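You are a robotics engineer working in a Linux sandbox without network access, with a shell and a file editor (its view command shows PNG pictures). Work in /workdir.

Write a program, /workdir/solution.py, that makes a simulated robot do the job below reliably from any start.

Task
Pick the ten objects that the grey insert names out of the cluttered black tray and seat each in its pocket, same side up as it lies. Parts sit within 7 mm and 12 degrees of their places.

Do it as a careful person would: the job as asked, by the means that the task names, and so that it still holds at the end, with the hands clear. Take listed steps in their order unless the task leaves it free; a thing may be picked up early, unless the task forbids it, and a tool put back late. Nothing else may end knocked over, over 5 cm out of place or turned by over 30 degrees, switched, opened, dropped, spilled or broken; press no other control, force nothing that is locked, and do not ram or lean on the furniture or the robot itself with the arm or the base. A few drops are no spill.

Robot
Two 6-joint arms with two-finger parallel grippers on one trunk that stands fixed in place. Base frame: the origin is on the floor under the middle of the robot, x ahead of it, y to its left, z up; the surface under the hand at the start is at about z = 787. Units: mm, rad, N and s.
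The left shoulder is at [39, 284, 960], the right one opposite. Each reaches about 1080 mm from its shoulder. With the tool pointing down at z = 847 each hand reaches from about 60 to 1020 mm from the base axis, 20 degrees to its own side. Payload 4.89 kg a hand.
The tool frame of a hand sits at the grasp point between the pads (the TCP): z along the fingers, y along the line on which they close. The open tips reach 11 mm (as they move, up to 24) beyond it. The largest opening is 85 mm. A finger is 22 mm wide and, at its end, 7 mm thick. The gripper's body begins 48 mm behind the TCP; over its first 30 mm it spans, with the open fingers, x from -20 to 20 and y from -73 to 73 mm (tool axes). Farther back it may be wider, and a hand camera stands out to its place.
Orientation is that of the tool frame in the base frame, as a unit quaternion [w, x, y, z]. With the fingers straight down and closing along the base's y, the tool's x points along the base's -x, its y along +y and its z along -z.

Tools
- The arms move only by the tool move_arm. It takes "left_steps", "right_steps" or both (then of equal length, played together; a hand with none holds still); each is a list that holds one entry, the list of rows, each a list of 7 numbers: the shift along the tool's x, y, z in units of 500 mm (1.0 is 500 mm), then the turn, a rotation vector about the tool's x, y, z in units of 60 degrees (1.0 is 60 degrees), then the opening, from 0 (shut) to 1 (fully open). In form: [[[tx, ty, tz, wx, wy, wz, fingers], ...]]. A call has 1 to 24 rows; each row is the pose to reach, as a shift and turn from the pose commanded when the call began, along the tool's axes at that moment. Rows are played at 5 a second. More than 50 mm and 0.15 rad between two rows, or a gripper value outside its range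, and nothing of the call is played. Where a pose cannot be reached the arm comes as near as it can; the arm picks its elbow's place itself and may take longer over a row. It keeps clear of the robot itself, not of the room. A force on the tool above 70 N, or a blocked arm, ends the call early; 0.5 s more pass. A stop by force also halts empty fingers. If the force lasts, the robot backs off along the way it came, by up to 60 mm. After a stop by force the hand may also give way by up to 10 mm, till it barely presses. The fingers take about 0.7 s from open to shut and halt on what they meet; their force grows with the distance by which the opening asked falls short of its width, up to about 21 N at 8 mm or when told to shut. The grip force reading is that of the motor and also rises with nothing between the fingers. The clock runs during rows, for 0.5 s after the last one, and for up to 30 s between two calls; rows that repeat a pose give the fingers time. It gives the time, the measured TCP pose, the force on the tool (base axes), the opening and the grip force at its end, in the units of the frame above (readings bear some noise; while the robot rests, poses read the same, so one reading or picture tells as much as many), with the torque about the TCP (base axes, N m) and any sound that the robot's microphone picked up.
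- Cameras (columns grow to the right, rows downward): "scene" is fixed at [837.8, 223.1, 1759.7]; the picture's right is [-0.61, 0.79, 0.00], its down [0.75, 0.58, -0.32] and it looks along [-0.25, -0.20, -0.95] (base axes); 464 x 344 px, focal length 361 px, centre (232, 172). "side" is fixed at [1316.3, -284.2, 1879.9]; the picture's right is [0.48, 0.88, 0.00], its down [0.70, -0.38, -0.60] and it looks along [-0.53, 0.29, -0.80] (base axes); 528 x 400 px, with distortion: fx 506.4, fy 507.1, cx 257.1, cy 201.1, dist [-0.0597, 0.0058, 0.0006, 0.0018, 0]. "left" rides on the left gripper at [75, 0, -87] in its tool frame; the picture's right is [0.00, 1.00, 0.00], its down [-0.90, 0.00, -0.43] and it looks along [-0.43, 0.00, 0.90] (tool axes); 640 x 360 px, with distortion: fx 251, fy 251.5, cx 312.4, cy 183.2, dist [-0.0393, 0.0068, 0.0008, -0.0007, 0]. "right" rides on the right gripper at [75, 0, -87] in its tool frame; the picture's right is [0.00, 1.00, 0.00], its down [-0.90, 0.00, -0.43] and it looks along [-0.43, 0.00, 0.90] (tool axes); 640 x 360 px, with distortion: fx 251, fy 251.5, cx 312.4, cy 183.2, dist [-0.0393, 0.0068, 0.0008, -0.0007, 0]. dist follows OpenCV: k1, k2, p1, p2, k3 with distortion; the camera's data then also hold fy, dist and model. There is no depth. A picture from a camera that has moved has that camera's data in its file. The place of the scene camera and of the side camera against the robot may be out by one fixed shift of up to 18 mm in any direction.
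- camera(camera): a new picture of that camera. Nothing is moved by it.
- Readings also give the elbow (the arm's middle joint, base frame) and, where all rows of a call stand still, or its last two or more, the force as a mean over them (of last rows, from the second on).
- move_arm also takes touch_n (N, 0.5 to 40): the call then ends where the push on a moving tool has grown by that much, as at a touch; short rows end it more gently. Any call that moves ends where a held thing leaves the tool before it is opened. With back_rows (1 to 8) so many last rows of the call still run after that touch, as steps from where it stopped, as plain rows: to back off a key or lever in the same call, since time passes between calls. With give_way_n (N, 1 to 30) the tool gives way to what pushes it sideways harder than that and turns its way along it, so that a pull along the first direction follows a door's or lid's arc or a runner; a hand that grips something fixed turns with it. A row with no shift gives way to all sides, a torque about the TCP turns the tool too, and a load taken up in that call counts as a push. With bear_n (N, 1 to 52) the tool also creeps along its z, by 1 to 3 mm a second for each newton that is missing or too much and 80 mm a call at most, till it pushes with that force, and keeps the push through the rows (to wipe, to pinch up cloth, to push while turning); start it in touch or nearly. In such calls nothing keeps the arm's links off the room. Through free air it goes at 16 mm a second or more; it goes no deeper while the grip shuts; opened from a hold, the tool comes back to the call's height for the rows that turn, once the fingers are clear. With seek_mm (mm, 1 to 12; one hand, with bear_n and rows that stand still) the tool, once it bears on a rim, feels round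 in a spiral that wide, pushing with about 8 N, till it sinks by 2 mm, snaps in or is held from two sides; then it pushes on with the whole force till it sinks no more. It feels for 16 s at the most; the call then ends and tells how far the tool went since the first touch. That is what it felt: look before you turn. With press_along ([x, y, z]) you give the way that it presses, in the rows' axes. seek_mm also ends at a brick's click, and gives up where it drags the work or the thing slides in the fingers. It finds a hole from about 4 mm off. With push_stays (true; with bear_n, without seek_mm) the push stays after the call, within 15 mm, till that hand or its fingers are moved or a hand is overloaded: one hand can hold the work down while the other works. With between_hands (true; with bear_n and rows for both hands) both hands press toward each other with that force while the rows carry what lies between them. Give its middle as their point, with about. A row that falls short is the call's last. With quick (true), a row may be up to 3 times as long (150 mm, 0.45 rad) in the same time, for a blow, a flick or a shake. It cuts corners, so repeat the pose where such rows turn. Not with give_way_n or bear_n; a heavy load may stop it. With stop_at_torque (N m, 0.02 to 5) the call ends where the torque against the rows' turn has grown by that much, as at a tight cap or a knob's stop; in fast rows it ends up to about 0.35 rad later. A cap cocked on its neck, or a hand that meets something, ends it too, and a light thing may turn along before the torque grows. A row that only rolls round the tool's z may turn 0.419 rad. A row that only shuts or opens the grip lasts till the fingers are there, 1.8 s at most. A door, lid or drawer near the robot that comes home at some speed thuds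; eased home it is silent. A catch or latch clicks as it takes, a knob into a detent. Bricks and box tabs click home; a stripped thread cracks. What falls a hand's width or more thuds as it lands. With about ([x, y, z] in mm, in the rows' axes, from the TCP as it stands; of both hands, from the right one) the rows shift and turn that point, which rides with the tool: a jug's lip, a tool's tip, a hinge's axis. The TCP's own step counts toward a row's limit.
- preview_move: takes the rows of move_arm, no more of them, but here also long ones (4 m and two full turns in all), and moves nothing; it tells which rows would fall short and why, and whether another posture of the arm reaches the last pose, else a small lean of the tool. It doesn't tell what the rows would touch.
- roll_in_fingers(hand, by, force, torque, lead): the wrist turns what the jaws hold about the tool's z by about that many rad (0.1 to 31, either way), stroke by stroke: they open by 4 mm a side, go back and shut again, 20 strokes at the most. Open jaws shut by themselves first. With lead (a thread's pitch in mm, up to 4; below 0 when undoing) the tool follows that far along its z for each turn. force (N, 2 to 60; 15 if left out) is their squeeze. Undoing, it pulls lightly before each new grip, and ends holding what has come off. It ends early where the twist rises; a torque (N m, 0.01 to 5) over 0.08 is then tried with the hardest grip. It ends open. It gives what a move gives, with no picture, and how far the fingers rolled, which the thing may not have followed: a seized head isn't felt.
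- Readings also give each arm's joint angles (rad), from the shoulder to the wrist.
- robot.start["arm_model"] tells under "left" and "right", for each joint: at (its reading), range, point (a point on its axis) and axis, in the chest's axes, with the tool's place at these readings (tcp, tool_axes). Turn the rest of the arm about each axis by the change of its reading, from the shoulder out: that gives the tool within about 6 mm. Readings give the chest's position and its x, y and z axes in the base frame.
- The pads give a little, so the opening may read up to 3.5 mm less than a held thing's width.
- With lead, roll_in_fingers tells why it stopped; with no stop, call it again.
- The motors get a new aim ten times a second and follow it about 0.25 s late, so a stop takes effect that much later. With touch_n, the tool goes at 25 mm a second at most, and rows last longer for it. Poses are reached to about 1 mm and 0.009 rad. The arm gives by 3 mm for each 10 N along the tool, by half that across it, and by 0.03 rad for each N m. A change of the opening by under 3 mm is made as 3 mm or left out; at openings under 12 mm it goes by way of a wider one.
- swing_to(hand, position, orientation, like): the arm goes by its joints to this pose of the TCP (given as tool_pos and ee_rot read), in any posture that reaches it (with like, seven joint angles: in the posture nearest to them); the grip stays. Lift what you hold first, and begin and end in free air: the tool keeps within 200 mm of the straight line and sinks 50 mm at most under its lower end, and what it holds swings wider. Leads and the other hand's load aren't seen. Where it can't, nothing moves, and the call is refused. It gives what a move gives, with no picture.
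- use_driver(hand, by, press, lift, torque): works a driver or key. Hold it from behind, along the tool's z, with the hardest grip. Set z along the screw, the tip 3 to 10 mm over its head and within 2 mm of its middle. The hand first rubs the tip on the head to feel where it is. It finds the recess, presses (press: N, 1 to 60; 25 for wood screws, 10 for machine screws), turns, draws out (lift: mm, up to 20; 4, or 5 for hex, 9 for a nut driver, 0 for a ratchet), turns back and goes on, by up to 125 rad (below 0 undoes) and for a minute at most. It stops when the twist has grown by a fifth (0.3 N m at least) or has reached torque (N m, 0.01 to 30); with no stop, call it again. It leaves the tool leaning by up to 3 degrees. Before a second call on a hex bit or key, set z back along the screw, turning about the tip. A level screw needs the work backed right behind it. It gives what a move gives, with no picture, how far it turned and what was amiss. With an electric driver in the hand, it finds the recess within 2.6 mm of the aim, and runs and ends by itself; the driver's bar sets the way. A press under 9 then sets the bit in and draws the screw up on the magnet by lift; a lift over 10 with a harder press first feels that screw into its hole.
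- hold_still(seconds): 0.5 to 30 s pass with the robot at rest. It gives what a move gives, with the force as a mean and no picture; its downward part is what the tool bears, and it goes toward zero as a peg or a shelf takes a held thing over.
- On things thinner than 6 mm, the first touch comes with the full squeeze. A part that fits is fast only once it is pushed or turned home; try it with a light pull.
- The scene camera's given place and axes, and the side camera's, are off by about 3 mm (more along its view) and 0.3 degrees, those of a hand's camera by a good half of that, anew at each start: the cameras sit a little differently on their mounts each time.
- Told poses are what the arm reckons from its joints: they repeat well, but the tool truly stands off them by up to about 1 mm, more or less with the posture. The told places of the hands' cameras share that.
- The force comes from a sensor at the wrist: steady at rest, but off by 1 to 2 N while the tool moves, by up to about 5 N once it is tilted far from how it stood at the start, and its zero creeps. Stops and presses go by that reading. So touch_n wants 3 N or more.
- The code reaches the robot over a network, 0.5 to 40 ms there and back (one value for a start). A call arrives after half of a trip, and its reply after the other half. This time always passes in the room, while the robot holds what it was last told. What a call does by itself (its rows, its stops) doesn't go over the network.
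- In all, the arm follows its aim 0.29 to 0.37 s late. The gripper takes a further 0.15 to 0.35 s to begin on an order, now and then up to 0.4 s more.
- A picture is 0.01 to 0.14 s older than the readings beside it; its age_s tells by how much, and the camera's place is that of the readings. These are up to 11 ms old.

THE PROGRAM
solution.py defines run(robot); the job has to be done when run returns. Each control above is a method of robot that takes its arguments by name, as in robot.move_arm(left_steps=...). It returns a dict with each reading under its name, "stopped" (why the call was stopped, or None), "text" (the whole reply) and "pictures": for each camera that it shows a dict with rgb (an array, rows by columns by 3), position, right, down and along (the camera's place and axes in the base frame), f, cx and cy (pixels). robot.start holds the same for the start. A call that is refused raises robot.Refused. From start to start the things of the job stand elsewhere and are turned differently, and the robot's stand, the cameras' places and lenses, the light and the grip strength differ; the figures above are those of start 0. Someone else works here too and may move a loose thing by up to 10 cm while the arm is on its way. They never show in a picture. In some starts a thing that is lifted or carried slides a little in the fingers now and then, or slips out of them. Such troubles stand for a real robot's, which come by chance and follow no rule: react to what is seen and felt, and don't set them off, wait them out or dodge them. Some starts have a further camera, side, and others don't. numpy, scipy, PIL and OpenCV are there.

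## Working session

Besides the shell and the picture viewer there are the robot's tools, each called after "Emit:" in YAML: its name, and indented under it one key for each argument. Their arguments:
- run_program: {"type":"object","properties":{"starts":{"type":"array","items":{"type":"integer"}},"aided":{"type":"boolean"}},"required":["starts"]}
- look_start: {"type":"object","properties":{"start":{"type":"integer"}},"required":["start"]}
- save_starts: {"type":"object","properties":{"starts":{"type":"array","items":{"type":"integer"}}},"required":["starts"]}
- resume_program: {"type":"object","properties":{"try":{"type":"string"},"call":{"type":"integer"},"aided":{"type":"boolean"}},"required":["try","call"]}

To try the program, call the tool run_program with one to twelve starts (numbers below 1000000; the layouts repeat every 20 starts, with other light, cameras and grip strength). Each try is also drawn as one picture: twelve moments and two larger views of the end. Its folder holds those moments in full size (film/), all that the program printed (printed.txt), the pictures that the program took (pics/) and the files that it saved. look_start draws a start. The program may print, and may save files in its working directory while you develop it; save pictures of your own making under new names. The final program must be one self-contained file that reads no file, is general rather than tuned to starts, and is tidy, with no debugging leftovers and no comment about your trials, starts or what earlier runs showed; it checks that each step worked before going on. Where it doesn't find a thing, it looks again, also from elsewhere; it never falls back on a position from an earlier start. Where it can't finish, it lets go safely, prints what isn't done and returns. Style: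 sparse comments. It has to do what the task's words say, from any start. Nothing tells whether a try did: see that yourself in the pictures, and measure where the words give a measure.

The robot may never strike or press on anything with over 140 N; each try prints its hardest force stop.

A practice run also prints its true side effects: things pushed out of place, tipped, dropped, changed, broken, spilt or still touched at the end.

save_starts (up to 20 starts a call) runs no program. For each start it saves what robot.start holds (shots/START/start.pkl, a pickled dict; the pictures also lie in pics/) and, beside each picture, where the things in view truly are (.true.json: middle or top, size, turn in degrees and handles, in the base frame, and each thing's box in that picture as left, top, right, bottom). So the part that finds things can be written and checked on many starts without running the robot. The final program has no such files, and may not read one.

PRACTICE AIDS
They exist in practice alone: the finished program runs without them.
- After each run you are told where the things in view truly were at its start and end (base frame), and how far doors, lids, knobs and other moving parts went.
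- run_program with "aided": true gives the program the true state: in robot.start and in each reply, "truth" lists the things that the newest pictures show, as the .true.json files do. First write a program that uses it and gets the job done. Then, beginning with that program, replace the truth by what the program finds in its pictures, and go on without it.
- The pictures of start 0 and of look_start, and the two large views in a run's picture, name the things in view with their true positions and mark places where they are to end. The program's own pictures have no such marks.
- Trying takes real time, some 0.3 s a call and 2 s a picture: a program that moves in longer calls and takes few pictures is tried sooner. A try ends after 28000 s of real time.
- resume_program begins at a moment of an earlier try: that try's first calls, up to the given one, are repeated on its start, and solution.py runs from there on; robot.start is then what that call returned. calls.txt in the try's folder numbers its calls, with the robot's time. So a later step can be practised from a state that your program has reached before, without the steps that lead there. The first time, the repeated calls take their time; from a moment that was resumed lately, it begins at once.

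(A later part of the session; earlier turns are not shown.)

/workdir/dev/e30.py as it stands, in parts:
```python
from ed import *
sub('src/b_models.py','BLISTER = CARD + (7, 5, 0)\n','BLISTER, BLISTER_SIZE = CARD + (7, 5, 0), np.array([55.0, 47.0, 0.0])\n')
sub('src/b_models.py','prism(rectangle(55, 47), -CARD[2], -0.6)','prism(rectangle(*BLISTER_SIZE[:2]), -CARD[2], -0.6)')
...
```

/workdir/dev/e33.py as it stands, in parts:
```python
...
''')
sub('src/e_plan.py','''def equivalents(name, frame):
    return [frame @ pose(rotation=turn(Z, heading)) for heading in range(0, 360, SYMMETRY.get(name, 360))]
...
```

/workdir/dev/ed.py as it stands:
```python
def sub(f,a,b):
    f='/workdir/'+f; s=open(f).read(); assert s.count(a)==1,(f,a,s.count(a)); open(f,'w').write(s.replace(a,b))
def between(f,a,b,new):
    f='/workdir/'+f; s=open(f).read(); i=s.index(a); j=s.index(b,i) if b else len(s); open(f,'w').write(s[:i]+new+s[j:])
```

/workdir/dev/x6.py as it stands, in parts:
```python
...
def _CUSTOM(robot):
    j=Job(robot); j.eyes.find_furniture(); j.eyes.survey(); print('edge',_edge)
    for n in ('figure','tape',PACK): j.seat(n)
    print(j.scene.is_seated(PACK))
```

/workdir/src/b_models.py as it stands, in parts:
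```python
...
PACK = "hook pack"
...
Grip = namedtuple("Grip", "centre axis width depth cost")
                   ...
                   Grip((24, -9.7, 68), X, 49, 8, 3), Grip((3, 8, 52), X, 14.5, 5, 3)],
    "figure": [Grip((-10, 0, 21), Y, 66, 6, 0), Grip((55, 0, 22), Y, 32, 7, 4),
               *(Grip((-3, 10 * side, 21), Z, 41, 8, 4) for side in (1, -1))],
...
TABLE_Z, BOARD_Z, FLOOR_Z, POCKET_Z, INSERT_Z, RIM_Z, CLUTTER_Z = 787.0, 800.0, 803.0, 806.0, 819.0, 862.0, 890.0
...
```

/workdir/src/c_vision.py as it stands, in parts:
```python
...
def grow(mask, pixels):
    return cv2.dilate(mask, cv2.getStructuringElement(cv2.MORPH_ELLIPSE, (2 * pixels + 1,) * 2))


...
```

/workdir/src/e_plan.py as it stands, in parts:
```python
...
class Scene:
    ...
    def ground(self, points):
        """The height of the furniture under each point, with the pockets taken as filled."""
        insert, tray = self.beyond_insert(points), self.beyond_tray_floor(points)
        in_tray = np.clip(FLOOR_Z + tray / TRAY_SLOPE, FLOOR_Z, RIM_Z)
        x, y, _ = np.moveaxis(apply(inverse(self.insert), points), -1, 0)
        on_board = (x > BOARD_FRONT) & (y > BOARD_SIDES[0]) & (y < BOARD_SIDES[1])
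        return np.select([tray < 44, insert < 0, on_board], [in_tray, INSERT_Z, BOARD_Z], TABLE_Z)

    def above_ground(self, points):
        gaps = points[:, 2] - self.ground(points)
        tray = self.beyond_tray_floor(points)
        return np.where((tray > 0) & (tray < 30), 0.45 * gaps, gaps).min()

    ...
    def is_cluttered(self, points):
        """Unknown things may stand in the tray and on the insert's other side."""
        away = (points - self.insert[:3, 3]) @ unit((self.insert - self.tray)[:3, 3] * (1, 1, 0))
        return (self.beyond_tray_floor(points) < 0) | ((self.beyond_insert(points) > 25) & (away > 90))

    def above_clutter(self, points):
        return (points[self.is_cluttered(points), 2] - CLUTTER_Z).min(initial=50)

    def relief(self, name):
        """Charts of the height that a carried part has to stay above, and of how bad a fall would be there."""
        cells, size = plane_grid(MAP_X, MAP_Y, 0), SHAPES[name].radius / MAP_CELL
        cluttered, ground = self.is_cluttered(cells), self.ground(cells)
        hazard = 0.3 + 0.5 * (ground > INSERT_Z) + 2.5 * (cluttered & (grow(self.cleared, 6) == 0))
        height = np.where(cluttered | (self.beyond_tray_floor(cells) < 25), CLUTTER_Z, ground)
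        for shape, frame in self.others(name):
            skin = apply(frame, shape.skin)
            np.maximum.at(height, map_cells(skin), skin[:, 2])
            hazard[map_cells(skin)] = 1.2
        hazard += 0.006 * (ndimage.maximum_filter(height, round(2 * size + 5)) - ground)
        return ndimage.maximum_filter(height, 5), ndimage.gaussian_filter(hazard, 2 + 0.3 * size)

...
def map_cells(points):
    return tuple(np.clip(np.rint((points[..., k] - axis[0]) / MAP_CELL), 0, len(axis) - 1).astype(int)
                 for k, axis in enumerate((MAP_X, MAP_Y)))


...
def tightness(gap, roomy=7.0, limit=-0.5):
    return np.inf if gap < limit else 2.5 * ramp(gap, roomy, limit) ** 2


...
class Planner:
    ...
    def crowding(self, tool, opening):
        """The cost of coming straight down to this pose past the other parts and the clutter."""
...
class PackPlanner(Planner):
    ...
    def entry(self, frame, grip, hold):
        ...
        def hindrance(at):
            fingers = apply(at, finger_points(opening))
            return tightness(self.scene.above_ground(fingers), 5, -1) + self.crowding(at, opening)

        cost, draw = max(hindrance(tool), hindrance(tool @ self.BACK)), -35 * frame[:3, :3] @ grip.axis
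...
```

Emit:
run_program:
  starts: [100,101,102,103,104,105,108,110]
  aided: true

```text
start 100: the program ran to its end; ended at 102 s after 44 calls; force stops 0; side effects: none; picture: runs/019_start100/film.png
truly, at the start (base frame, mm): toy figure middle [688.0, -70.0, 824.0], turned -93.0 degrees; printed step block middle [667.0, -150.0, 840.0], turned -94.0 degrees; wall hook pack middle [790.0, -156.0, 821.0], turned -119.0 degrees; pipe connector middle [787.0, -225.0, 828.0], turned -90.0 degrees; self-inking stamp middle [661.0, -201.0, 821.0], turned 89.0 degrees; round tape measure middle [738.0, -114.0, 815.0], turned -90.0 degrees; hex prism middle [667.0, 81.0, 820.0], turned 0.0 degrees; spool middle [667.0, 18.0, 821.0], turned -90.0 degrees; cross block middle [626.0, 50.0, 818.0], turned -90.0 degrees; printed statuette middle [853.0, 89.0, 846.0], turned -90.0 degrees; kit insert middle [790.0, 320.0, 809.0], turned -90.0 degrees; square peg middle [530.0, 452.0, 822.0], turned -78.0 degrees; stamp grip middle [675.0, -202.0, 820.0], slid to -0.0 (shut 0.0, open 11.0); square peg middle [455.0, 456.0, 822.0], turned -84.0 degrees; square peg middle [380.0, 460.0, 822.0], turned -90.0 degrees; felt sample tile middle [662.0, 609.0, 791.0], turned -84.0 degrees
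truly, at the end (base frame, mm): toy figure middle [678.0, 248.0, 827.0], turned -90.0 degrees; printed step block middle [667.0, -150.0, 840.0], turned -94.0 degrees; wall hook pack middle [790.0, -156.0, 821.0], turned -119.0 degrees; pipe connector middle [787.0, -225.0, 828.0], turned -90.0 degrees; self-inking stamp middle [661.0, -201.0, 821.0], turned 89.0 degrees; round tape measure middle [738.0, -114.0, 815.0], turned -90.0 degrees; hex prism middle [667.0, 81.0, 820.0], turned 0.0 degrees; spool middle [667.0, 18.0, 821.0], turned -90.0 degrees; cross block middle [626.0, 50.0, 818.0], turned -90.0 degrees; printed statuette middle [853.0, 89.0, 846.0], turned -90.0 degrees; kit insert middle [790.0, 320.0, 809.0], turned -90.0 degrees; square peg middle [530.0, 452.0, 822.0], turned -78.0 degrees; dish brush middle [801.0, -3.0, 841.0], turned -71.0 degrees; magnet pack middle [773.0, -1.0, 809.0], turned -70.0 degrees; empty blister middle [945.0, 128.0, 840.0], turned -90.0 degrees; square peg middle [455.0, 456.0, 822.0], turned -84.0 degrees
truly, parts that move: stamp grip slides from 0 (shut) to 11 (open) mm: -0 at the start, -0 to -0 on the way, -0 at the end
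edge 3
tape: there is no room to take it
hook pack: there is no room to take it
False
real 135s calls 44

start 101: the program ran to its end; ended at 270 s after 107 calls; force stops 0; side effects: none; picture: runs/019_start101/film.png
truly, at the start (base frame, mm): toy figure middle [738.0, -120.0, 824.0], turned -93.0 degrees; printed step block middle [717.0, -200.0, 840.0], turned -94.0 degrees; wall hook pack middle [840.0, -206.0, 821.0], turned -119.0 degrees; pipe connector middle [837.0, -275.0, 828.0], turned -90.0 degrees; self-inking stamp middle [711.0, -251.0, 821.0], turned 89.0 degrees; round tape measure middle [788.0, -164.0, 815.0], turned -90.0 degrees; hex prism middle [717.0, 31.0, 820.0], turned 0.0 degrees; spool middle [717.0, -32.0, 821.0], turned -90.0 degrees; cross block middle [676.0, 0.0, 818.0], turned -90.0 degrees; printed statuette middle [903.0, 39.0, 846.0], turned -90.0 degrees; stamp grip middle [725.0, -252.0, 820.0], slid to -0.0 (shut 0.0, open 11.0); square peg middle [505.0, 406.0, 822.0], turned -84.0 degrees; square peg middle [580.0, 402.0, 822.0], turned -78.0 degrees; square peg middle [430.0, 410.0, 822.0], turned -90.0 degrees
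truly, at the end (base frame, mm): toy figure middle [728.0, 199.0, 827.0], turned -90.0 degrees; printed step block middle [717.0, -201.0, 840.0], turned -94.0 degrees; wall hook pack middle [840.0, -207.0, 821.0], turned -119.0 degrees; pipe connector middle [837.0, -276.0, 828.0], turned -90.0 degrees; self-inking stamp middle [711.0, -252.0, 821.0], turned 89.0 degrees; round tape measure middle [788.0, -165.0, 815.0], turned -90.0 degrees; hex prism middle [717.0, 30.0, 820.0], turned 0.0 degrees; spool middle [717.0, -33.0, 821.0], turned -90.0 degrees; cross block middle [676.0, -1.0, 818.0], turned -90.0 degrees; printed statuette middle [902.0, 38.0, 846.0], turned -90.0 degrees; kit insert middle [840.0, 270.0, 809.0], turned -90.0 degrees; empty blister middle [994.0, 77.0, 840.0], turned -90.0 degrees; dish brush middle [850.0, -54.0, 841.0], turned -71.0 degrees; magnet pack middle [823.0, -52.0, 809.0], turned -70.0 degrees; wedge block middle [954.0, -6.0, 824.0], turned -110.0 degrees; square peg middle [580.0, 402.0, 822.0], turned -78.0 degrees
truly, parts that move: stamp grip slides from 0 (shut) to 11 (open) mm: -0 at the start, -0 to -0 on the way, -0 at the end
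edge 3
figure: the fingers did not get round it
tape: there is no room to take it
hook pack: there is no room to take it
False
real 320s calls 107

start 102: the program ran to its end; ended at 100 s after 43 calls; force stops 0; side effects: none; picture: runs/019_start102/film.png
truly, at the start (base frame, mm): toy figure middle [788.0, -120.0, 824.0], turned -93.0 degrees; printed step block middle [767.0, -200.0, 840.0], turned -94.0 degrees; wall hook pack middle [890.0, -206.0, 821.0], turned -119.0 degrees; pipe connector middle [887.0, -275.0, 828.0], turned -90.0 degrees; self-inking stamp middle [761.0, -251.0, 821.0], turned 89.0 degrees; round tape measure middle [838.0, -164.0, 815.0], turned -90.0 degrees; hex prism middle [767.0, 31.0, 820.0], turned 0.0 degrees; spool middle [767.0, -32.0, 821.0], turned -90.0 degrees; cross block middle [726.0, 0.0, 818.0], turned -90.0 degrees; printed statuette middle [953.0, 39.0, 846.0], turned -90.0 degrees; square peg middle [555.0, 406.0, 822.0], turned -84.0 degrees; square peg middle [480.0, 410.0, 822.0], turned -90.0 degrees; square peg middle [630.0, 402.0, 822.0], turned -78.0 degrees; stamp grip middle [775.0, -252.0, 820.0], slid to -0.0 (shut 0.0, open 11.0); kit insert middle [890.0, 270.0, 809.0], turned -90.0 degrees
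truly, at the end (base frame, mm): toy figure middle [779.0, 198.0, 827.0], turned -90.0 degrees; printed step block middle [767.0, -200.0, 840.0], turned -94.0 degrees; wall hook pack middle [890.0, -206.0, 821.0], turned -119.0 degrees; pipe connector middle [887.0, -275.0, 828.0], turned -90.0 degrees; self-inking stamp middle [761.0, -251.0, 821.0], turned 89.0 degrees; round tape measure middle [838.0, -164.0, 815.0], turned -90.0 degrees; hex prism middle [767.0, 31.0, 820.0], turned 0.0 degrees; spool middle [767.0, -32.0, 821.0], turned -90.0 degrees; cross block middle [726.0, 0.0, 818.0], turned -90.0 degrees; printed statuette middle [953.0, 39.0, 846.0], turned -90.0 degrees; kit insert middle [890.0, 270.0, 809.0], turned -90.0 degrees; square peg middle [630.0, 402.0, 822.0], turned -78.0 degrees; dish brush middle [901.0, -53.0, 841.0], turned -71.0 degrees; magnet pack middle [873.0, -51.0, 809.0], turned -70.0 degrees; empty blister middle [1045.0, 78.0, 840.0], turned -90.0 degrees; square peg middle [555.0, 406.0, 822.0], turned -84.0 degrees
truly, parts that move: stamp grip slides from 0 (shut) to 11 (open) mm: -0 at the start, -0 to -0 on the way, -0 at the end
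edge 1
tape: there is no room to take it
hook pack: there is no room to take it
False
real 121s calls 43

start 103: the program ran to its end; ended at 122 s after 40 calls; force stops 0; side effects: none; picture: runs/019_start103/film.png
truly, at the start (base frame, mm): toy figure middle [588.0, -219.0, 824.0], turned -93.0 degrees; printed step block middle [567.0, -300.0, 840.0], turned -94.0 degrees; wall hook pack middle [690.0, -306.0, 821.0], turned -119.0 degrees; pipe connector middle [687.0, -375.0, 828.0], turned -90.0 degrees; self-inking stamp middle [561.0, -351.0, 821.0], turned 89.0 degrees; round tape measure middle [638.0, -264.0, 815.0], turned -90.0 degrees; hex prism middle [567.0, -69.0, 820.0], turned 0.0 degrees; spool middle [567.0, -132.0, 821.0], turned -90.0 degrees; cross block middle [526.0, -100.0, 818.0], turned -90.0 degrees; printed statuette middle [753.0, -61.0, 846.0], turned -90.0 degrees; stamp grip middle [576.0, -351.0, 820.0], slid to -0.0 (shut 0.0, open 11.0); kit insert middle [690.0, 170.0, 809.0], turned -90.0 degrees; square peg middle [430.0, 302.0, 822.0], turned -78.0 degrees; square peg middle [355.0, 306.0, 822.0], turned -84.0 degrees; teether pack middle [783.0, -684.0, 835.0], turned -68.0 degrees; printed ramp middle [838.0, -582.0, 815.0], turned -87.0 degrees
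truly, at the end (base frame, mm): toy figure middle [578.0, 99.0, 827.0], turned -90.0 degrees; printed step block middle [567.0, -300.0, 840.0], turned -94.0 degrees; wall hook pack middle [690.0, -307.0, 821.0], turned -118.0 degrees; pipe connector middle [687.0, -375.0, 828.0], turned -90.0 degrees; self-inking stamp middle [561.0, -351.0, 821.0], turned 89.0 degrees; round tape measure middle [638.0, -264.0, 815.0], turned -90.0 degrees; hex prism middle [567.0, -69.0, 820.0], turned 0.0 degrees; spool middle [567.0, -132.0, 821.0], turned -90.0 degrees; cross block middle [526.0, -100.0, 818.0], turned -90.0 degrees; printed statuette middle [753.0, -61.0, 846.0], turned -90.0 degrees; screwdriver pack middle [847.0, -292.0, 828.0], turned -99.0 degrees; stamp grip middle [576.0, -351.0, 820.0], slid to -0.0 (shut 0.0, open 11.0); picking tray middle [720.0, -214.0, 831.0], turned -90.0 degrees; felt pad box middle [754.0, -179.0, 817.0], turned -70.0 degrees; dish brush middle [695.0, -157.0, 839.0], turned -69.0 degrees; magnet pack middle [673.0, -151.0, 809.0], turned -70.0 degrees
truly, parts that move: stamp grip slides from 0 (shut) to 11 (open) mm: -0 at the start, -0 to -0 on the way, -0 at the end
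edge 2
tape: there is no room to take it
hook pack: the fingers did not get round the card
hook pack: there is no room to take it
False
real 159s calls 40

start 104: the program ran to its end; ended at 100 s after 43 calls; force stops 0; side effects: none; picture: runs/019_start104/film.png
truly, at the start (base frame, mm): toy figure middle [738.0, -220.0, 824.0], turned -93.0 degrees; printed step block middle [717.0, -300.0, 840.0], turned -94.0 degrees; wall hook pack middle [840.0, -306.0, 821.0], turned -119.0 degrees; pipe connector middle [837.0, -375.0, 828.0], turned -90.0 degrees; self-inking stamp middle [711.0, -351.0, 821.0], turned 89.0 degrees; round tape measure middle [788.0, -264.0, 815.0], turned -90.0 degrees; hex prism middle [717.0, -69.0, 820.0], turned 0.0 degrees; spool middle [717.0, -132.0, 821.0], turned -90.0 degrees; cross block middle [676.0, -100.0, 818.0], turned -90.0 degrees; printed statuette middle [903.0, -61.0, 846.0], turned -90.0 degrees; square peg middle [505.0, 306.0, 822.0], turned -84.0 degrees; square peg middle [580.0, 302.0, 822.0], turned -78.0 degrees; square peg middle [430.0, 310.0, 822.0], turned -90.0 degrees; stamp grip middle [725.0, -352.0, 820.0], slid to -0.0 (shut 0.0, open 11.0); kit insert middle [840.0, 170.0, 809.0], turned -90.0 degrees
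truly, at the end (base frame, mm): toy figure middle [728.0, 98.0, 827.0], turned -89.0 degrees; printed step block middle [717.0, -300.0, 840.0], turned -94.0 degrees; wall hook pack middle [840.0, -306.0, 821.0], turned -119.0 degrees; pipe connector middle [837.0, -375.0, 828.0], turned -90.0 degrees; self-inking stamp middle [711.0, -351.0, 821.0], turned 89.0 degrees; round tape measure middle [788.0, -264.0, 815.0], turned -90.0 degrees; hex prism middle [717.0, -69.0, 820.0], turned 0.0 degrees; spool middle [717.0, -132.0, 821.0], turned -90.0 degrees; cross block middle [676.0, -100.0, 818.0], turned -90.0 degrees; printed statuette middle [903.0, -61.0, 846.0], turned -90.0 degrees; kit insert middle [840.0, 170.0, 809.0], turned -90.0 degrees; square peg middle [580.0, 302.0, 822.0], turned -78.0 degrees; dish brush middle [851.0, -153.0, 841.0], turned -71.0 degrees; magnet pack middle [823.0, -151.0, 809.0], turned -70.0 degrees; empty blister middle [995.0, -22.0, 840.0], turned -90.0 degrees; square peg middle [505.0, 306.0, 822.0], turned -84.0 degrees
truly, parts that move: stamp grip slides from 0 (shut) to 11 (open) mm: -0 at the start, -0 to -0 on the way, -0 at the end
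edge 1
tape: there is no room to take it
hook pack: there is no room to take it
False
real 138s calls 43

start 105: the program ran to its end; ended at 68 s after 28 calls; force stops 0; side effects: none; picture: runs/019_start105/film.png
truly, at the start (base frame, mm): toy figure middle [795.0, -23.0, 824.0], turned -92.0 degrees; printed step block middle [774.0, -104.0, 840.0], turned -93.0 degrees; wall hook pack middle [898.0, -109.0, 821.0], turned -118.0 degrees; pipe connector middle [895.0, -177.0, 828.0], turned -90.0 degrees; self-inking stamp middle [769.0, -155.0, 821.0], turned 90.0 degrees; round tape measure middle [845.0, -67.0, 815.0], turned -89.0 degrees; hex prism middle [771.0, 127.0, 820.0], turned 1.0 degrees; spool middle [772.0, 64.0, 821.0], turned -89.0 degrees; cross block middle [731.0, 96.0, 818.0], turned -89.0 degrees; printed statuette middle [957.0, 137.0, 846.0], turned -89.0 degrees; stamp grip middle [783.0, -155.0, 820.0], slid to -0.0 (shut 0.0, open 11.0); square peg middle [555.0, 506.0, 822.0], turned -84.0 degrees; square peg middle [480.0, 510.0, 822.0], turned -90.0 degrees; square peg middle [630.0, 502.0, 822.0], turned -78.0 degrees
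truly, at the end (base frame, mm): toy figure middle [776.0, 295.0, 827.0], turned -91.0 degrees; printed step block middle [774.0, -104.0, 840.0], turned -93.0 degrees; wall hook pack middle [898.0, -109.0, 821.0], turned -118.0 degrees; pipe connector middle [895.0, -177.0, 828.0], turned -90.0 degrees; self-inking stamp middle [769.0, -155.0, 821.0], turned 90.0 degrees; round tape measure middle [845.0, -67.0, 815.0], turned -89.0 degrees; hex prism middle [771.0, 127.0, 820.0], turned 1.0 degrees; spool middle [772.0, 64.0, 821.0], turned -89.0 degrees; cross block middle [731.0, 96.0, 818.0], turned -89.0 degrees; printed statuette middle [957.0, 137.0, 846.0], turned -89.0 degrees; kit insert middle [890.0, 370.0, 809.0], turned -90.0 degrees; square peg middle [630.0, 502.0, 822.0], turned -78.0 degrees; square peg middle [555.0, 506.0, 822.0], turned -84.0 degrees; empty blister middle [1049.0, 177.0, 840.0], turned -89.0 degrees; dish brush middle [906.0, 45.0, 841.0], turned -70.0 degrees; felt sample tile middle [762.0, 659.0, 791.0], turned -84.0 degrees
truly, parts that move: stamp grip slides from 0 (shut) to 11 (open) mm: -0 at the start, -0 to -0 on the way, -0 at the end
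edge 2
tape: there is no room to take it
hook pack: there is no room to take it
False
real 106s calls 28

start 108: the program ran to its end; ended at 106 s after 44 calls; force stops 0; side effects: none; picture: runs/019_start108/film.png
truly, at the start (base frame, mm): toy figure middle [738.0, -20.0, 824.0], turned -93.0 degrees; printed step block middle [717.0, -100.0, 840.0], turned -94.0 degrees; wall hook pack middle [840.0, -106.0, 821.0], turned -119.0 degrees; pipe connector middle [837.0, -175.0, 828.0], turned -90.0 degrees; self-inking stamp middle [711.0, -151.0, 821.0], turned 89.0 degrees; round tape measure middle [788.0, -64.0, 815.0], turned -90.0 degrees; hex prism middle [717.0, 131.0, 820.0], turned 0.0 degrees; spool middle [717.0, 68.0, 821.0], turned -90.0 degrees; cross block middle [676.0, 100.0, 818.0], turned -90.0 degrees; printed statuette middle [903.0, 139.0, 846.0], turned -90.0 degrees; stamp grip middle [725.0, -152.0, 820.0], slid to -0.0 (shut 0.0, open 11.0); square peg middle [580.0, 502.0, 822.0], turned -78.0 degrees; square peg middle [505.0, 506.0, 822.0], turned -84.0 degrees; square peg middle [430.0, 510.0, 822.0], turned -90.0 degrees
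truly, at the end (base frame, mm): toy figure middle [730.0, 296.0, 827.0], turned -91.0 degrees; printed step block middle [717.0, -100.0, 840.0], turned -94.0 degrees; wall hook pack middle [840.0, -106.0, 821.0], turned -119.0 degrees; pipe connector middle [837.0, -175.0, 828.0], turned -90.0 degrees; self-inking stamp middle [711.0, -151.0, 821.0], turned 89.0 degrees; round tape measure middle [788.0, -64.0, 815.0], turned -90.0 degrees; hex prism middle [717.0, 131.0, 820.0], turned 0.0 degrees; spool middle [717.0, 68.0, 821.0], turned -90.0 degrees; cross block middle [676.0, 100.0, 818.0], turned -90.0 degrees; printed statuette middle [903.0, 139.0, 846.0], turned -90.0 degrees; kit insert middle [840.0, 370.0, 809.0], turned -90.0 degrees; square peg middle [580.0, 502.0, 822.0], turned -78.0 degrees; dish brush middle [851.0, 47.0, 841.0], turned -71.0 degrees; magnet pack middle [823.0, 49.0, 809.0], turned -70.0 degrees; empty blister middle [995.0, 178.0, 840.0], turned -90.0 degrees; square peg middle [505.0, 506.0, 822.0], turned -84.0 degrees
truly, parts that move: stamp grip slides from 0 (shut) to 11 (open) mm: -0 at the start, -0 to -0 on the way, -0 at the end
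edge 1
tape: there is no room to take it
hook pack: there is no room to take it
False
real 144s calls 44

start 110: the program ran to its end; ended at 161 s after 64 calls; force stops 0; side effects: none; picture: runs/019_start110/film.png
truly, at the start (base frame, mm): toy figure middle [638.0, -220.0, 824.0], turned -93.0 degrees; printed step block middle [617.0, -300.0, 840.0], turned -94.0 degrees; wall hook pack middle [740.0, -306.0, 821.0], turned -119.0 degrees; pipe connector middle [737.0, -375.0, 828.0], turned -90.0 degrees; self-inking stamp middle [611.0, -351.0, 821.0], turned 89.0 degrees; round tape measure middle [688.0, -264.0, 815.0], turned -90.0 degrees; hex prism middle [617.0, -69.0, 820.0], turned 0.0 degrees; spool middle [617.0, -132.0, 821.0], turned -90.0 degrees; cross block middle [576.0, -100.0, 818.0], turned -90.0 degrees; printed statuette middle [803.0, -61.0, 846.0], turned -90.0 degrees; stamp grip middle [625.0, -352.0, 820.0], slid to -0.0 (shut 0.0, open 11.0); square peg middle [480.0, 302.0, 822.0], turned -78.0 degrees; square peg middle [405.0, 306.0, 822.0], turned -84.0 degrees; picking tray middle [769.0, -214.0, 831.0], turned -90.0 degrees; square peg middle [330.0, 310.0, 822.0], turned -90.0 degrees; dish brush middle [751.0, -153.0, 841.0], turned -71.0 degrees
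truly, at the end (base frame, mm): toy figure middle [627.0, 97.0, 827.0], turned -90.0 degrees; printed step block middle [617.0, -300.0, 840.0], turned -94.0 degrees; wall hook pack middle [735.0, -328.0, 821.0], turned -118.0 degrees; pipe connector middle [737.0, -375.0, 828.0], turned -91.0 degrees; self-inking stamp middle [611.0, -351.0, 821.0], turned 89.0 degrees; round tape measure middle [686.0, -265.0, 815.0], turned -91.0 degrees; hex prism middle [617.0, -69.0, 820.0], turned 0.0 degrees; spool middle [617.0, -132.0, 821.0], turned -90.0 degrees; cross block middle [576.0, -100.0, 818.0], turned -90.0 degrees; printed statuette middle [803.0, -61.0, 846.0], turned -90.0 degrees; stamp grip middle [625.0, -352.0, 820.0], slid to -0.0 (shut 0.0, open 11.0); screwdriver pack middle [897.0, -292.0, 828.0], turned -99.0 degrees; picking tray middle [769.0, -214.0, 831.0], turned -90.0 degrees; felt pad box middle [804.0, -180.0, 817.0], turned -69.0 degrees; dish brush middle [730.0, -180.0, 834.0], turned -64.0 degrees; printed ramp middle [888.0, -582.0, 815.0], turned -87.0 degrees
truly, parts that move: stamp grip slides from 0 (shut) to 11 (open) mm: -0 at the start, -0 to -0 on the way, -0 at the end
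edge 2
tape: there is no room to take it
hook pack: the fingers did not get round the card
hook pack: the fingers did not get round the card
hook pack: the fingers did not get round the card
hook pack: there is no room to take it
False
real 198s calls 64
```

```bash
cd /workdir && grep -vE "^   #|^SEARCH|^OUT|^CAL" runs/019_start101/log.txt | cut -c1-210 | head -50; grep -E "grasp" runs/019_start101/log.txt | head -5 | cut -c1-200
```

```text
edge 3
=== figure call 17 real 52s
PLAN figure cost 6.2 right grip(-10, 0, 21) tilt 24 yaw -3 op 81 side [0. 0. 0.] goal [474.1   0.  786.8   0.    0.    0. ]
FIT approach figure v[22] s0.76 at [ 737.7 -119.8  823.8] [-0.   0.  -3.4] d[-0.5 -0.5  0.  -0.   0.  -0.2] TRUE [738.0, -120.0, 824.0] yaw -93.0 tilt 0 z [803.0, 844.0]
figure: the fingers did not get round it
PLAN figure cost 6.6 left grip(-10, 0, 21) tilt 32 yaw -184 op 81 side [0. 0. 0.] goal [474.1   0.  786.8   0.    0.    0. ]
FIT approach figure v[34] s0.79 at [ 738.5 -120.2  823.8] [ 0.   0.  -3.1] d[ 1.4 -0.7  0.   0.   0.   0.4] TRUE [738.0, -120.0, 824.0] yaw -93.0 tilt 0 z [803.0, 845.0]
FIT in_hand figure v[39] s0.69 at [474.8  -0.6 906.5] [-0.1  0.2  0.8] d[ 0.5  0.1  0.4 -0.3  0.2  0.5] TRUE [475.0, -1.0, 906.0] yaw -89.0 tilt 0 z [885.0, 927.0]
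FIT in_hand figure v[39] s0.71 at [474.9  -0.7 906.8] [-0.1  0.8  0.9] d[ 0.4  0.1  0.7 -0.2  0.8  0.5] TRUE [475.0, -1.0, 906.0] yaw -89.0 tilt 0 z [885.0, 927.0]
FIT in_hand figure v[39] s0.69 at [474.9  -0.7 906.8] [-0.2  0.7  0.9] d[-3.3  0.1  6.6 -0.3  0.7  0.5] TRUE [475.0, -1.0, 906.0] yaw -89.0 tilt 0 z [885.0, 927.0]
FIT in_hand figure v[39] s0.69 at [474.8  -0.6 906.6] [-0.4  0.2  0.8] d[-6.9  0.  -0.7 -0.7 15.2  0.4] TRUE [475.0, -1.0, 906.0] yaw -89.0 tilt 0 z [885.0, 927.0]
FIT in_hand figure v[39] s0.74 at [475.   -0.7 906.9] [-0.1  1.2  0.9] d[  5.3   0.2   5.5  -0.1 -13.8   0.5] TRUE [475.0, -1.0, 906.0] yaw -89.0 tilt 0 z [885.0, 927.0]
FIT in_hand figure v[39] s0.28 at [475.3  -0.8 902.1] [ -0.2 -16.5   0.6] d[-5.  -0.1 -9.5 -0.6 13.5  0.2] TRUE [475.0, -1.0, 906.0] yaw -89.0 tilt 0 z [885.0, 927.0]
FIT in_hand figure v[39] s0.72 at [475.1  -0.6 907.1] [-0.3  1.6  0.8] d[ 12.1   0.2   6.   -0.1 -28.4   0.5] TRUE [475.0, -1.0, 906.0] yaw -89.0 tilt 0 z [885.0, 927.0]
FIT check figure v[43] s0.81 at [474.5  -0.6 808.3] [ 0.1  0.4 -0.1] d[ 0.1 -0.6  0.6  0.1  0.4 -0.1] TRUE [474.0, 0.0, 808.0] yaw -90.0 tilt 0 z [787.0, 829.0]
PLAN figure cost 0.3 left grip(-10, 0, 21) tilt 0 yaw -0 op 77 side [0. 0. 0.] goal [728.4 197.  806.   -0.   -0.    0. ]
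FIT approach figure v[46] s0.78 at [474.2  -0.4 808.3] [ 0.1  0.4 -0.1] d[-0.3  0.2  0.  -0.  -0.   0. ] TRUE [474.0, 0.0, 808.0] yaw -90.0 tilt 0 z [787.0, 829.0]
FIT in_hand figure v[52] s0.71 at [728.2 197.3 891.3] [ 0.2 -0.1  0.3] d[ 0.1 -0.1 -0.1  0.  -0.1  0.2] TRUE [728.0, 198.0, 891.0] yaw -90.0 tilt 0 z [870.0, 913.0]
FIT check figure v[56] s0.09 at [725.4 197.9 826.6] [ 0.2 -1.1  0.1] d[-2.4  0.1 -0.5  0.2 -1.2 -0. ] TRUE [729.0, 198.0, 924.0] yaw -90.0 tilt 0 z [903.0, 945.0]
PLAN figure cost 4.7 left grip(55, 0, 22) tilt 0 yaw -11 op 40 side [0. 0. 0.] goal [728.1 197.9 806.1   0.    0.    0.1]
FIT approach figure v[98] s0.63 at [686.8 154.1 839.7] [ -0.   -0.2 -10.6] d[ 0.  -0.2  0.  -0.   0.   0. ] TRUE [687.0, 155.0, 840.0] yaw -101.0 tilt 0 z [819.0, 861.0]
FIT in_hand figure v[103] s0.11 at [727.3 197.6 925.7] [-0.1 -0.1 -0.2] d[-0.3  0.8  0.1  0.1  0.2 -0.7] TRUE [730.0, 198.0, 909.0] yaw -90.0 tilt 18 z [867.0, 951.0]
FIT in_hand figure v[103] s0.69 at [729.9 197.2 910. ] [ -0.3 -16.3   0. ] d[  8.2   0.3 -14.8   0.  -15.9  -0.4] TRUE [730.0, 198.0, 909.0] yaw -90.0 tilt 18 z [867.0, 951.0]
FIT in_hand figure v[103] s0.68 at [730.  197.2 910. ] [ -0.4 -16.1   0. ] d[  8.2   0.3  -7.9  -0.1 -15.8  -0.4] TRUE [730.0, 198.0, 909.0] yaw -90.0 tilt 18 z [867.0, 951.0]
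FIT in_hand figure v[103] s0.33 at [729.3 195.  919.1] [-2.9 -4.6  1.7] d[  7.6  -2.9 -18.6  -2.3 -19.3   1.7] TRUE [730.0, 198.0, 909.0] yaw -90.0 tilt 18 z [867.0, 951.0]
FIT in_hand figure v[103] s0.70 at [729.9 197.2 909.8] [ -0.2 -17.   -0. ] d[ 0.4  0.3  1.5  0.  -1.6 -0.5] TRUE [730.0, 198.0, 909.0] yaw -90.0 tilt 18 z [867.0, 951.0]
FIT in_hand figure v[103] s0.04 at [734.2 197.  955.3] [-0.4 31.2  0.4] d[ 0.2 -0.1  4.9 -0.1  1.6  0. ] TRUE [730.0, 198.0, 909.0] yaw -90.0 tilt 18 z [867.0, 951.0]
FIT in_hand figure v[103] s0.69 at [729.8 197.2 909.9] [ -0.2 -18.7  -0. ] d[-10.4   0.3  12.8   0.   11.6  -0.5] TRUE [730.0, 198.0, 909.0] yaw -90.0 tilt 18 z [867.0, 951.0]
FIT check figure v[107] s0.69 at [729.1 198.  828.3] [0.1 0.6 0.2] d[0.3 0.3 1.2 0.  0.6 0. ] TRUE [728.0, 199.0, 827.0] yaw -90.0 tilt 0 z [806.0, 848.0]
=== figure SEATED
=== tape call 107 real 310s
tape: there is no room to take it
=== tape NOT SEATED
=== hook pack call 107 real 318s
hook pack: there is no room to take it
=== hook pack NOT SEATED
False
real 320s calls 107
   #23 57s r feel<grasp n22 [731.7, -119.2, 839.2] w80.9 g0.1 F[-0.7, 0.8, -1.1] stopped in row 22 (right hand): TOUCH; the commanded pose now lies on the row's line, as far along as the tool
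   #35 96s l feel<grasp n22 [722.1, -119.6, 833.8] w81.3 g0.1 F[-0.5, -1.4, 0.9] 
   #36 98s l set_opening<grasp n3 [722.3, -119.3, 834.1] w68.0 g31.7 F[-1.0, -2.1, 3.2] 
   #47 126s l feel<grasp n24 [464.1, -0.8, 824.6] w78.5 g0.0 F[-0.6, 1.1, 0.4] 
   #48 127s l feel<grasp n1 [464.1, 0.0, 820.3] w76.5 g0.1 F[1.3, 0.9, 0.6] 
```

```bash
cd /workdir && grep -E "^   #(4[7-9]|5[0-9]|6[0-3]) " runs/019_start101/log.txt | cut -c1-220; grep -h -E "FIT check figure" runs/01[5-9]_*/log.txt | awk '{print $5}' | tr '\n' ' '; for f in runs/01[79]_*/log.txt; do awk '/=== figure call/{p=1} p&&/let_go/{print $3,$4,$9,$10,$11,$12,$13} /=== figure (NOT )?SEATED/{p=0}' $f | tr '\n' ' '; echo; done
```

```text
   #47 126s l feel<grasp n24 [464.1, -0.8, 824.6] w78.5 g0.0 F[-0.6, 1.1, 0.4] 
   #48 127s l feel<grasp n1 [464.1, 0.0, 820.3] w76.5 g0.1 F[1.3, 0.9, 0.6] 
   #49 129s l set_opening<grasp n3 [464.1, 0.0, 820.5] w68.0 g31.6 F[1.2, 1.2, 0.6] 
   #50 130s l transfer<seat n2 [464.2, -0.3, 852.1] w68.0 g31.6 F[0.3, 1.5, -0.1] 
   #51 134s l hover<deliver n14 [717.9, 197.4, 903.4] w68.0 g32.0 F[0.4, 1.3, -0.1] 
   #53 137s l feel<lower n15 [718.6, 198.2, 839.2] w68.0 g32.0 F[0.1, 1.1, 2.8] 
   #54 139s l set_opening<let_go n3 [718.5, 198.0, 837.7] w77.9 g0.0 F[0.1, 1.2, -0.4] 
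   #55 141s l let_go<transfer n6 [718.0, 198.1, 934.5] w77.9 g0.1 F[0.0, 0.5, -1.6] 
   #57 143s l travel<look n5 [762.0, 259.6, 1012.6] w85.7 g0.1 F[0.5, 1.9, 0.8] 
   #59 145s l travel<look n9 [760.3, 119.3, 1005.6] w85.3 g0.1 F[1.3, 0.4, -1.6] 
   #61 154s l travel<look n9 [762.6, 259.7, 1012.5] w85.7 g0.0 F[0.8, 1.1, 0.8] 
   #63 157s l travel<look n9 [759.8, 118.9, 1006.5] w85.3 g0.0 F[1.3, 0.4, -2.0] 
s0.67 169, s0.65 196, s0.68 212, s0.68 160, 220, 258, s0.66 245, 307, s0.64 249, 290, 300, s0.67 188, 270, s0.66 194, s0.66 s0.66 s0.07 s0.68 212, 182, s0.64 169, s0.67 188, s0.66 244, s0.66 197, s0.64 192, s0.67 159, s0.68 215, s0.68 268, 278, 288, s0.19 s0.65 299, 311, 323, s0.65 270, 280, 290, s0.66 192, s0.79 s0.66 s0.81 s0.09 s0.69 s0.81 s0.67 s0.71 s0.79 s0.66 s0.59 s0.79 s0.68 s0.71 r set_opening<let_go w77.7 g0.1 F[-0.4, -0.4, -0.2] r let_go<transfer w77.7 g0.1 F[-0.1, -0.3, -0.2] 

l set_opening<let_go w78.4 g0.0 F[-1.2, -1.0, 0.6] l let_go<transfer w78.8 g0.0 F[-1.5, -0.3, -1.0] 
l set_opening<let_go w78.0 g0.0 F[-0.3, -0.5, 0.1] l let_go<transfer w78.4 g0.1 F[0.1, -0.4, -0.4] 
l set_opening<let_go w77.6 g0.2 F[0.3, 1.4, 0.1] l let_go<transfer w77.6 g0.0 F[0.2, 1.3, -0.1] 
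r set_opening<let_go w77.9 g0.1 F[-0.2, 0.7, 0.7] r let_go<transfer w78.3 g0.1 F[0.2, 0.0, -0.3] 
r set_opening<let_go w77.6 g0.1 F[-0.6, 0.2, 0.2] r let_go<transfer w77.6 g0.1 F[0.0, 0.6, -0.3] 
l set_opening<let_go w78.4 g0.2 F[-0.5, 0.0, 0.9] l let_go<transfer w78.7 g0.1 F[-0.5, -0.1, 0.0] 
r set_opening<let_go w76.0 g0.6 F[0.4, 0.3, 0.8] r let_go<transfer w76.0 g0.1 F[-0.1, 0.3, -0.7] l set_opening<let_go w78.4 g0.0 F[0.1, 0.1, 0.4] l let_go<transfer w78.4 g0.0 F[0.0, 0.0, -0.2] 
l set_opening<let_go w78.5 g0.1 F[-1.3, -1.3, 1.4] l let_go<transfer w78.5 g0.0 F[-1.4, -0.1, 0.3] l set_opening<let_go w77.9 g0.0 F[0.1, 1.2, -0.4] l let_go<transfer w77.9 g0.1 F[0.0, 0.5, -1.6] l set_opening<let_go w42.5 g0.0 F[1.8, 1.5, 0.5] l let_go<transfer w42.5 g0.0 F[1.3, 1.7, -0.4] 
l set_opening<let_go w78.5 g0.2 F[-1.1, -1.4, 0.9] l let_go<transfer w78.5 g0.0 F[-0.8, -0.9, -0.1] l set_opening<let_go w77.5 g0.0 F[0.0, -0.2, -0.6] l let_go<transfer w77.5 g0.0 F[0.0, 0.3, -1.0] 
r set_opening<let_go w75.6 g0.1 F[-0.6, 0.5, 0.5] r let_go<transfer w75.6 g0.1 F[-0.7, 0.5, -0.8] 
r set_opening<let_go w76.8 g0.1 F[-0.7, 1.2, 0.8] r let_go<transfer w76.8 g0.1 F[-0.3, 0.9, -0.2] l set_opening<let_go w78.3 g0.0 F[-0.4, -0.2, 0.3] l let_go<transfer w78.8 g0.2 F[0.2, -0.5, -0.4] 
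l set_opening<let_go w40.0 g0.1 F[0.4, -0.7, 0.2] l let_go<transfer w40.0 g0.0 F[-0.4, -0.8, 0.1] 
r set_opening<let_go w76.2 g0.0 F[-0.9, -0.1, -0.5] r let_go<transfer w76.2 g0.1 F[-1.1, -0.1, -1.3] l set_opening<let_go w76.5 g0.0 F[-0.4, -0.2, 0.7] l let_go<transfer w76.5 g0.1 F[-0.6, 0.3, -0.8] 
r set_opening<let_go w76.4 g0.1 F[0.6, 1.3, 0.0] r let_go<transfer w76.4 g0.1 F[0.9, 1.9, -0.3] 
```

```bash
cd /workdir/dev && cat > e34.py <<'EOF'
from ed import *
sub('src/b_models.py','Grip((-10, 0, 21), Y, 66, 6, 0)','Grip((-17, 0, 20), Y, 69, 6, 0)')
sub('src/e_plan.py','''    def above_clutter(self, points):''','''    def is_unknown(self, points):
        return self.is_cluttered(points) & (grow(self.cleared, 6)[map_cells(points)] == 0)

    def above_clutter(self, points):''')
sub('src/e_plan.py','''        cluttered, ground = self.is_cluttered(cells), self.ground(cells)
        hazard = 0.3 + 0.5 * (ground > INSERT_Z) + 2.5 * (cluttered & (grow(self.cleared, 6) == 0))
        height = np.where(cluttered | (''','''        ground = self.ground(cells)
        hazard = 0.3 + 0.5 * (ground > INSERT_Z) + 2.5 * self.is_unknown(cells)
        height = np.where(self.is_cluttered(cells) | (''')
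sub('src/e_plan.py','''            return tightness(self.scene.above_ground(fingers), 5, -1) + self.crowding(at, opening)
''','''            return (tightness(self.scene.above_ground(fingers), 5, -1) + self.crowding(at, opening)
                    + 1.5 * self.scene.is_unknown(fingers).mean())
''')
sub('dev/x6.py',"('figure','tape',PACK)","('step block','stamp','figure','tape',PACK)")
EOF
python e34.py; grep -n "def grow" -A4 ../src/c_vision.py; grep -n "^MAP_" ../src/*.py; timeout 280 python p1.py 2 3 5 | grep -E "^--|pack|figure"; cd ..; python build.py --extra dev/x6.py --calls 330 --clock 1000
```

```text
114:def grow(mask, pixels):
115-    return cv2.dilate(mask, cv2.getStructuringElement(cv2.MORPH_ELLIPSE, (2 * pixels + 1,) * 2))
116-
117-
118-Matches = namedtuple("Matches", "point normal target weight length")
../src/c_vision.py:284:MAP_CELL = 6.0
../src/c_vision.py:285:MAP_X, MAP_Y = np.arange(50, 1450, MAP_CELL), np.arange(-950, 950, MAP_CELL)
-- 2 [890. 270.]
figure      1.0 left  grip0 tilt 8>8 yaw -3>0 op 84 side [0. 0.] gnd 17.9 0.4s 
hook pack   2.6 left  grip0 tilt 45>45 yaw 61>90 op 36 side [-31.  17.] gnd 12.5 0.3s 
-- 3 [690. 170.]
figure      0.3 right grip0 tilt 0>0 yaw -3>0 op 84 side [0. 0.] gnd 19.4 0.0s 
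hook pack   2.4 right grip0 tilt 45>45 yaw 61>90 op 36 side [-31.  17.] gnd 12.5 0.1s 
-- 5 [897. 367.]
figure      0.3 left  grip0 tilt 0>0 yaw -3>0 op 84 side [0. 0.] gnd 19.4 0.0s 
hook pack   2.6 left  grip0 tilt 45>45 yaw 61>90 op 36 side [-31.  17.] gnd 12.5 0.1s 
2028 lines
```

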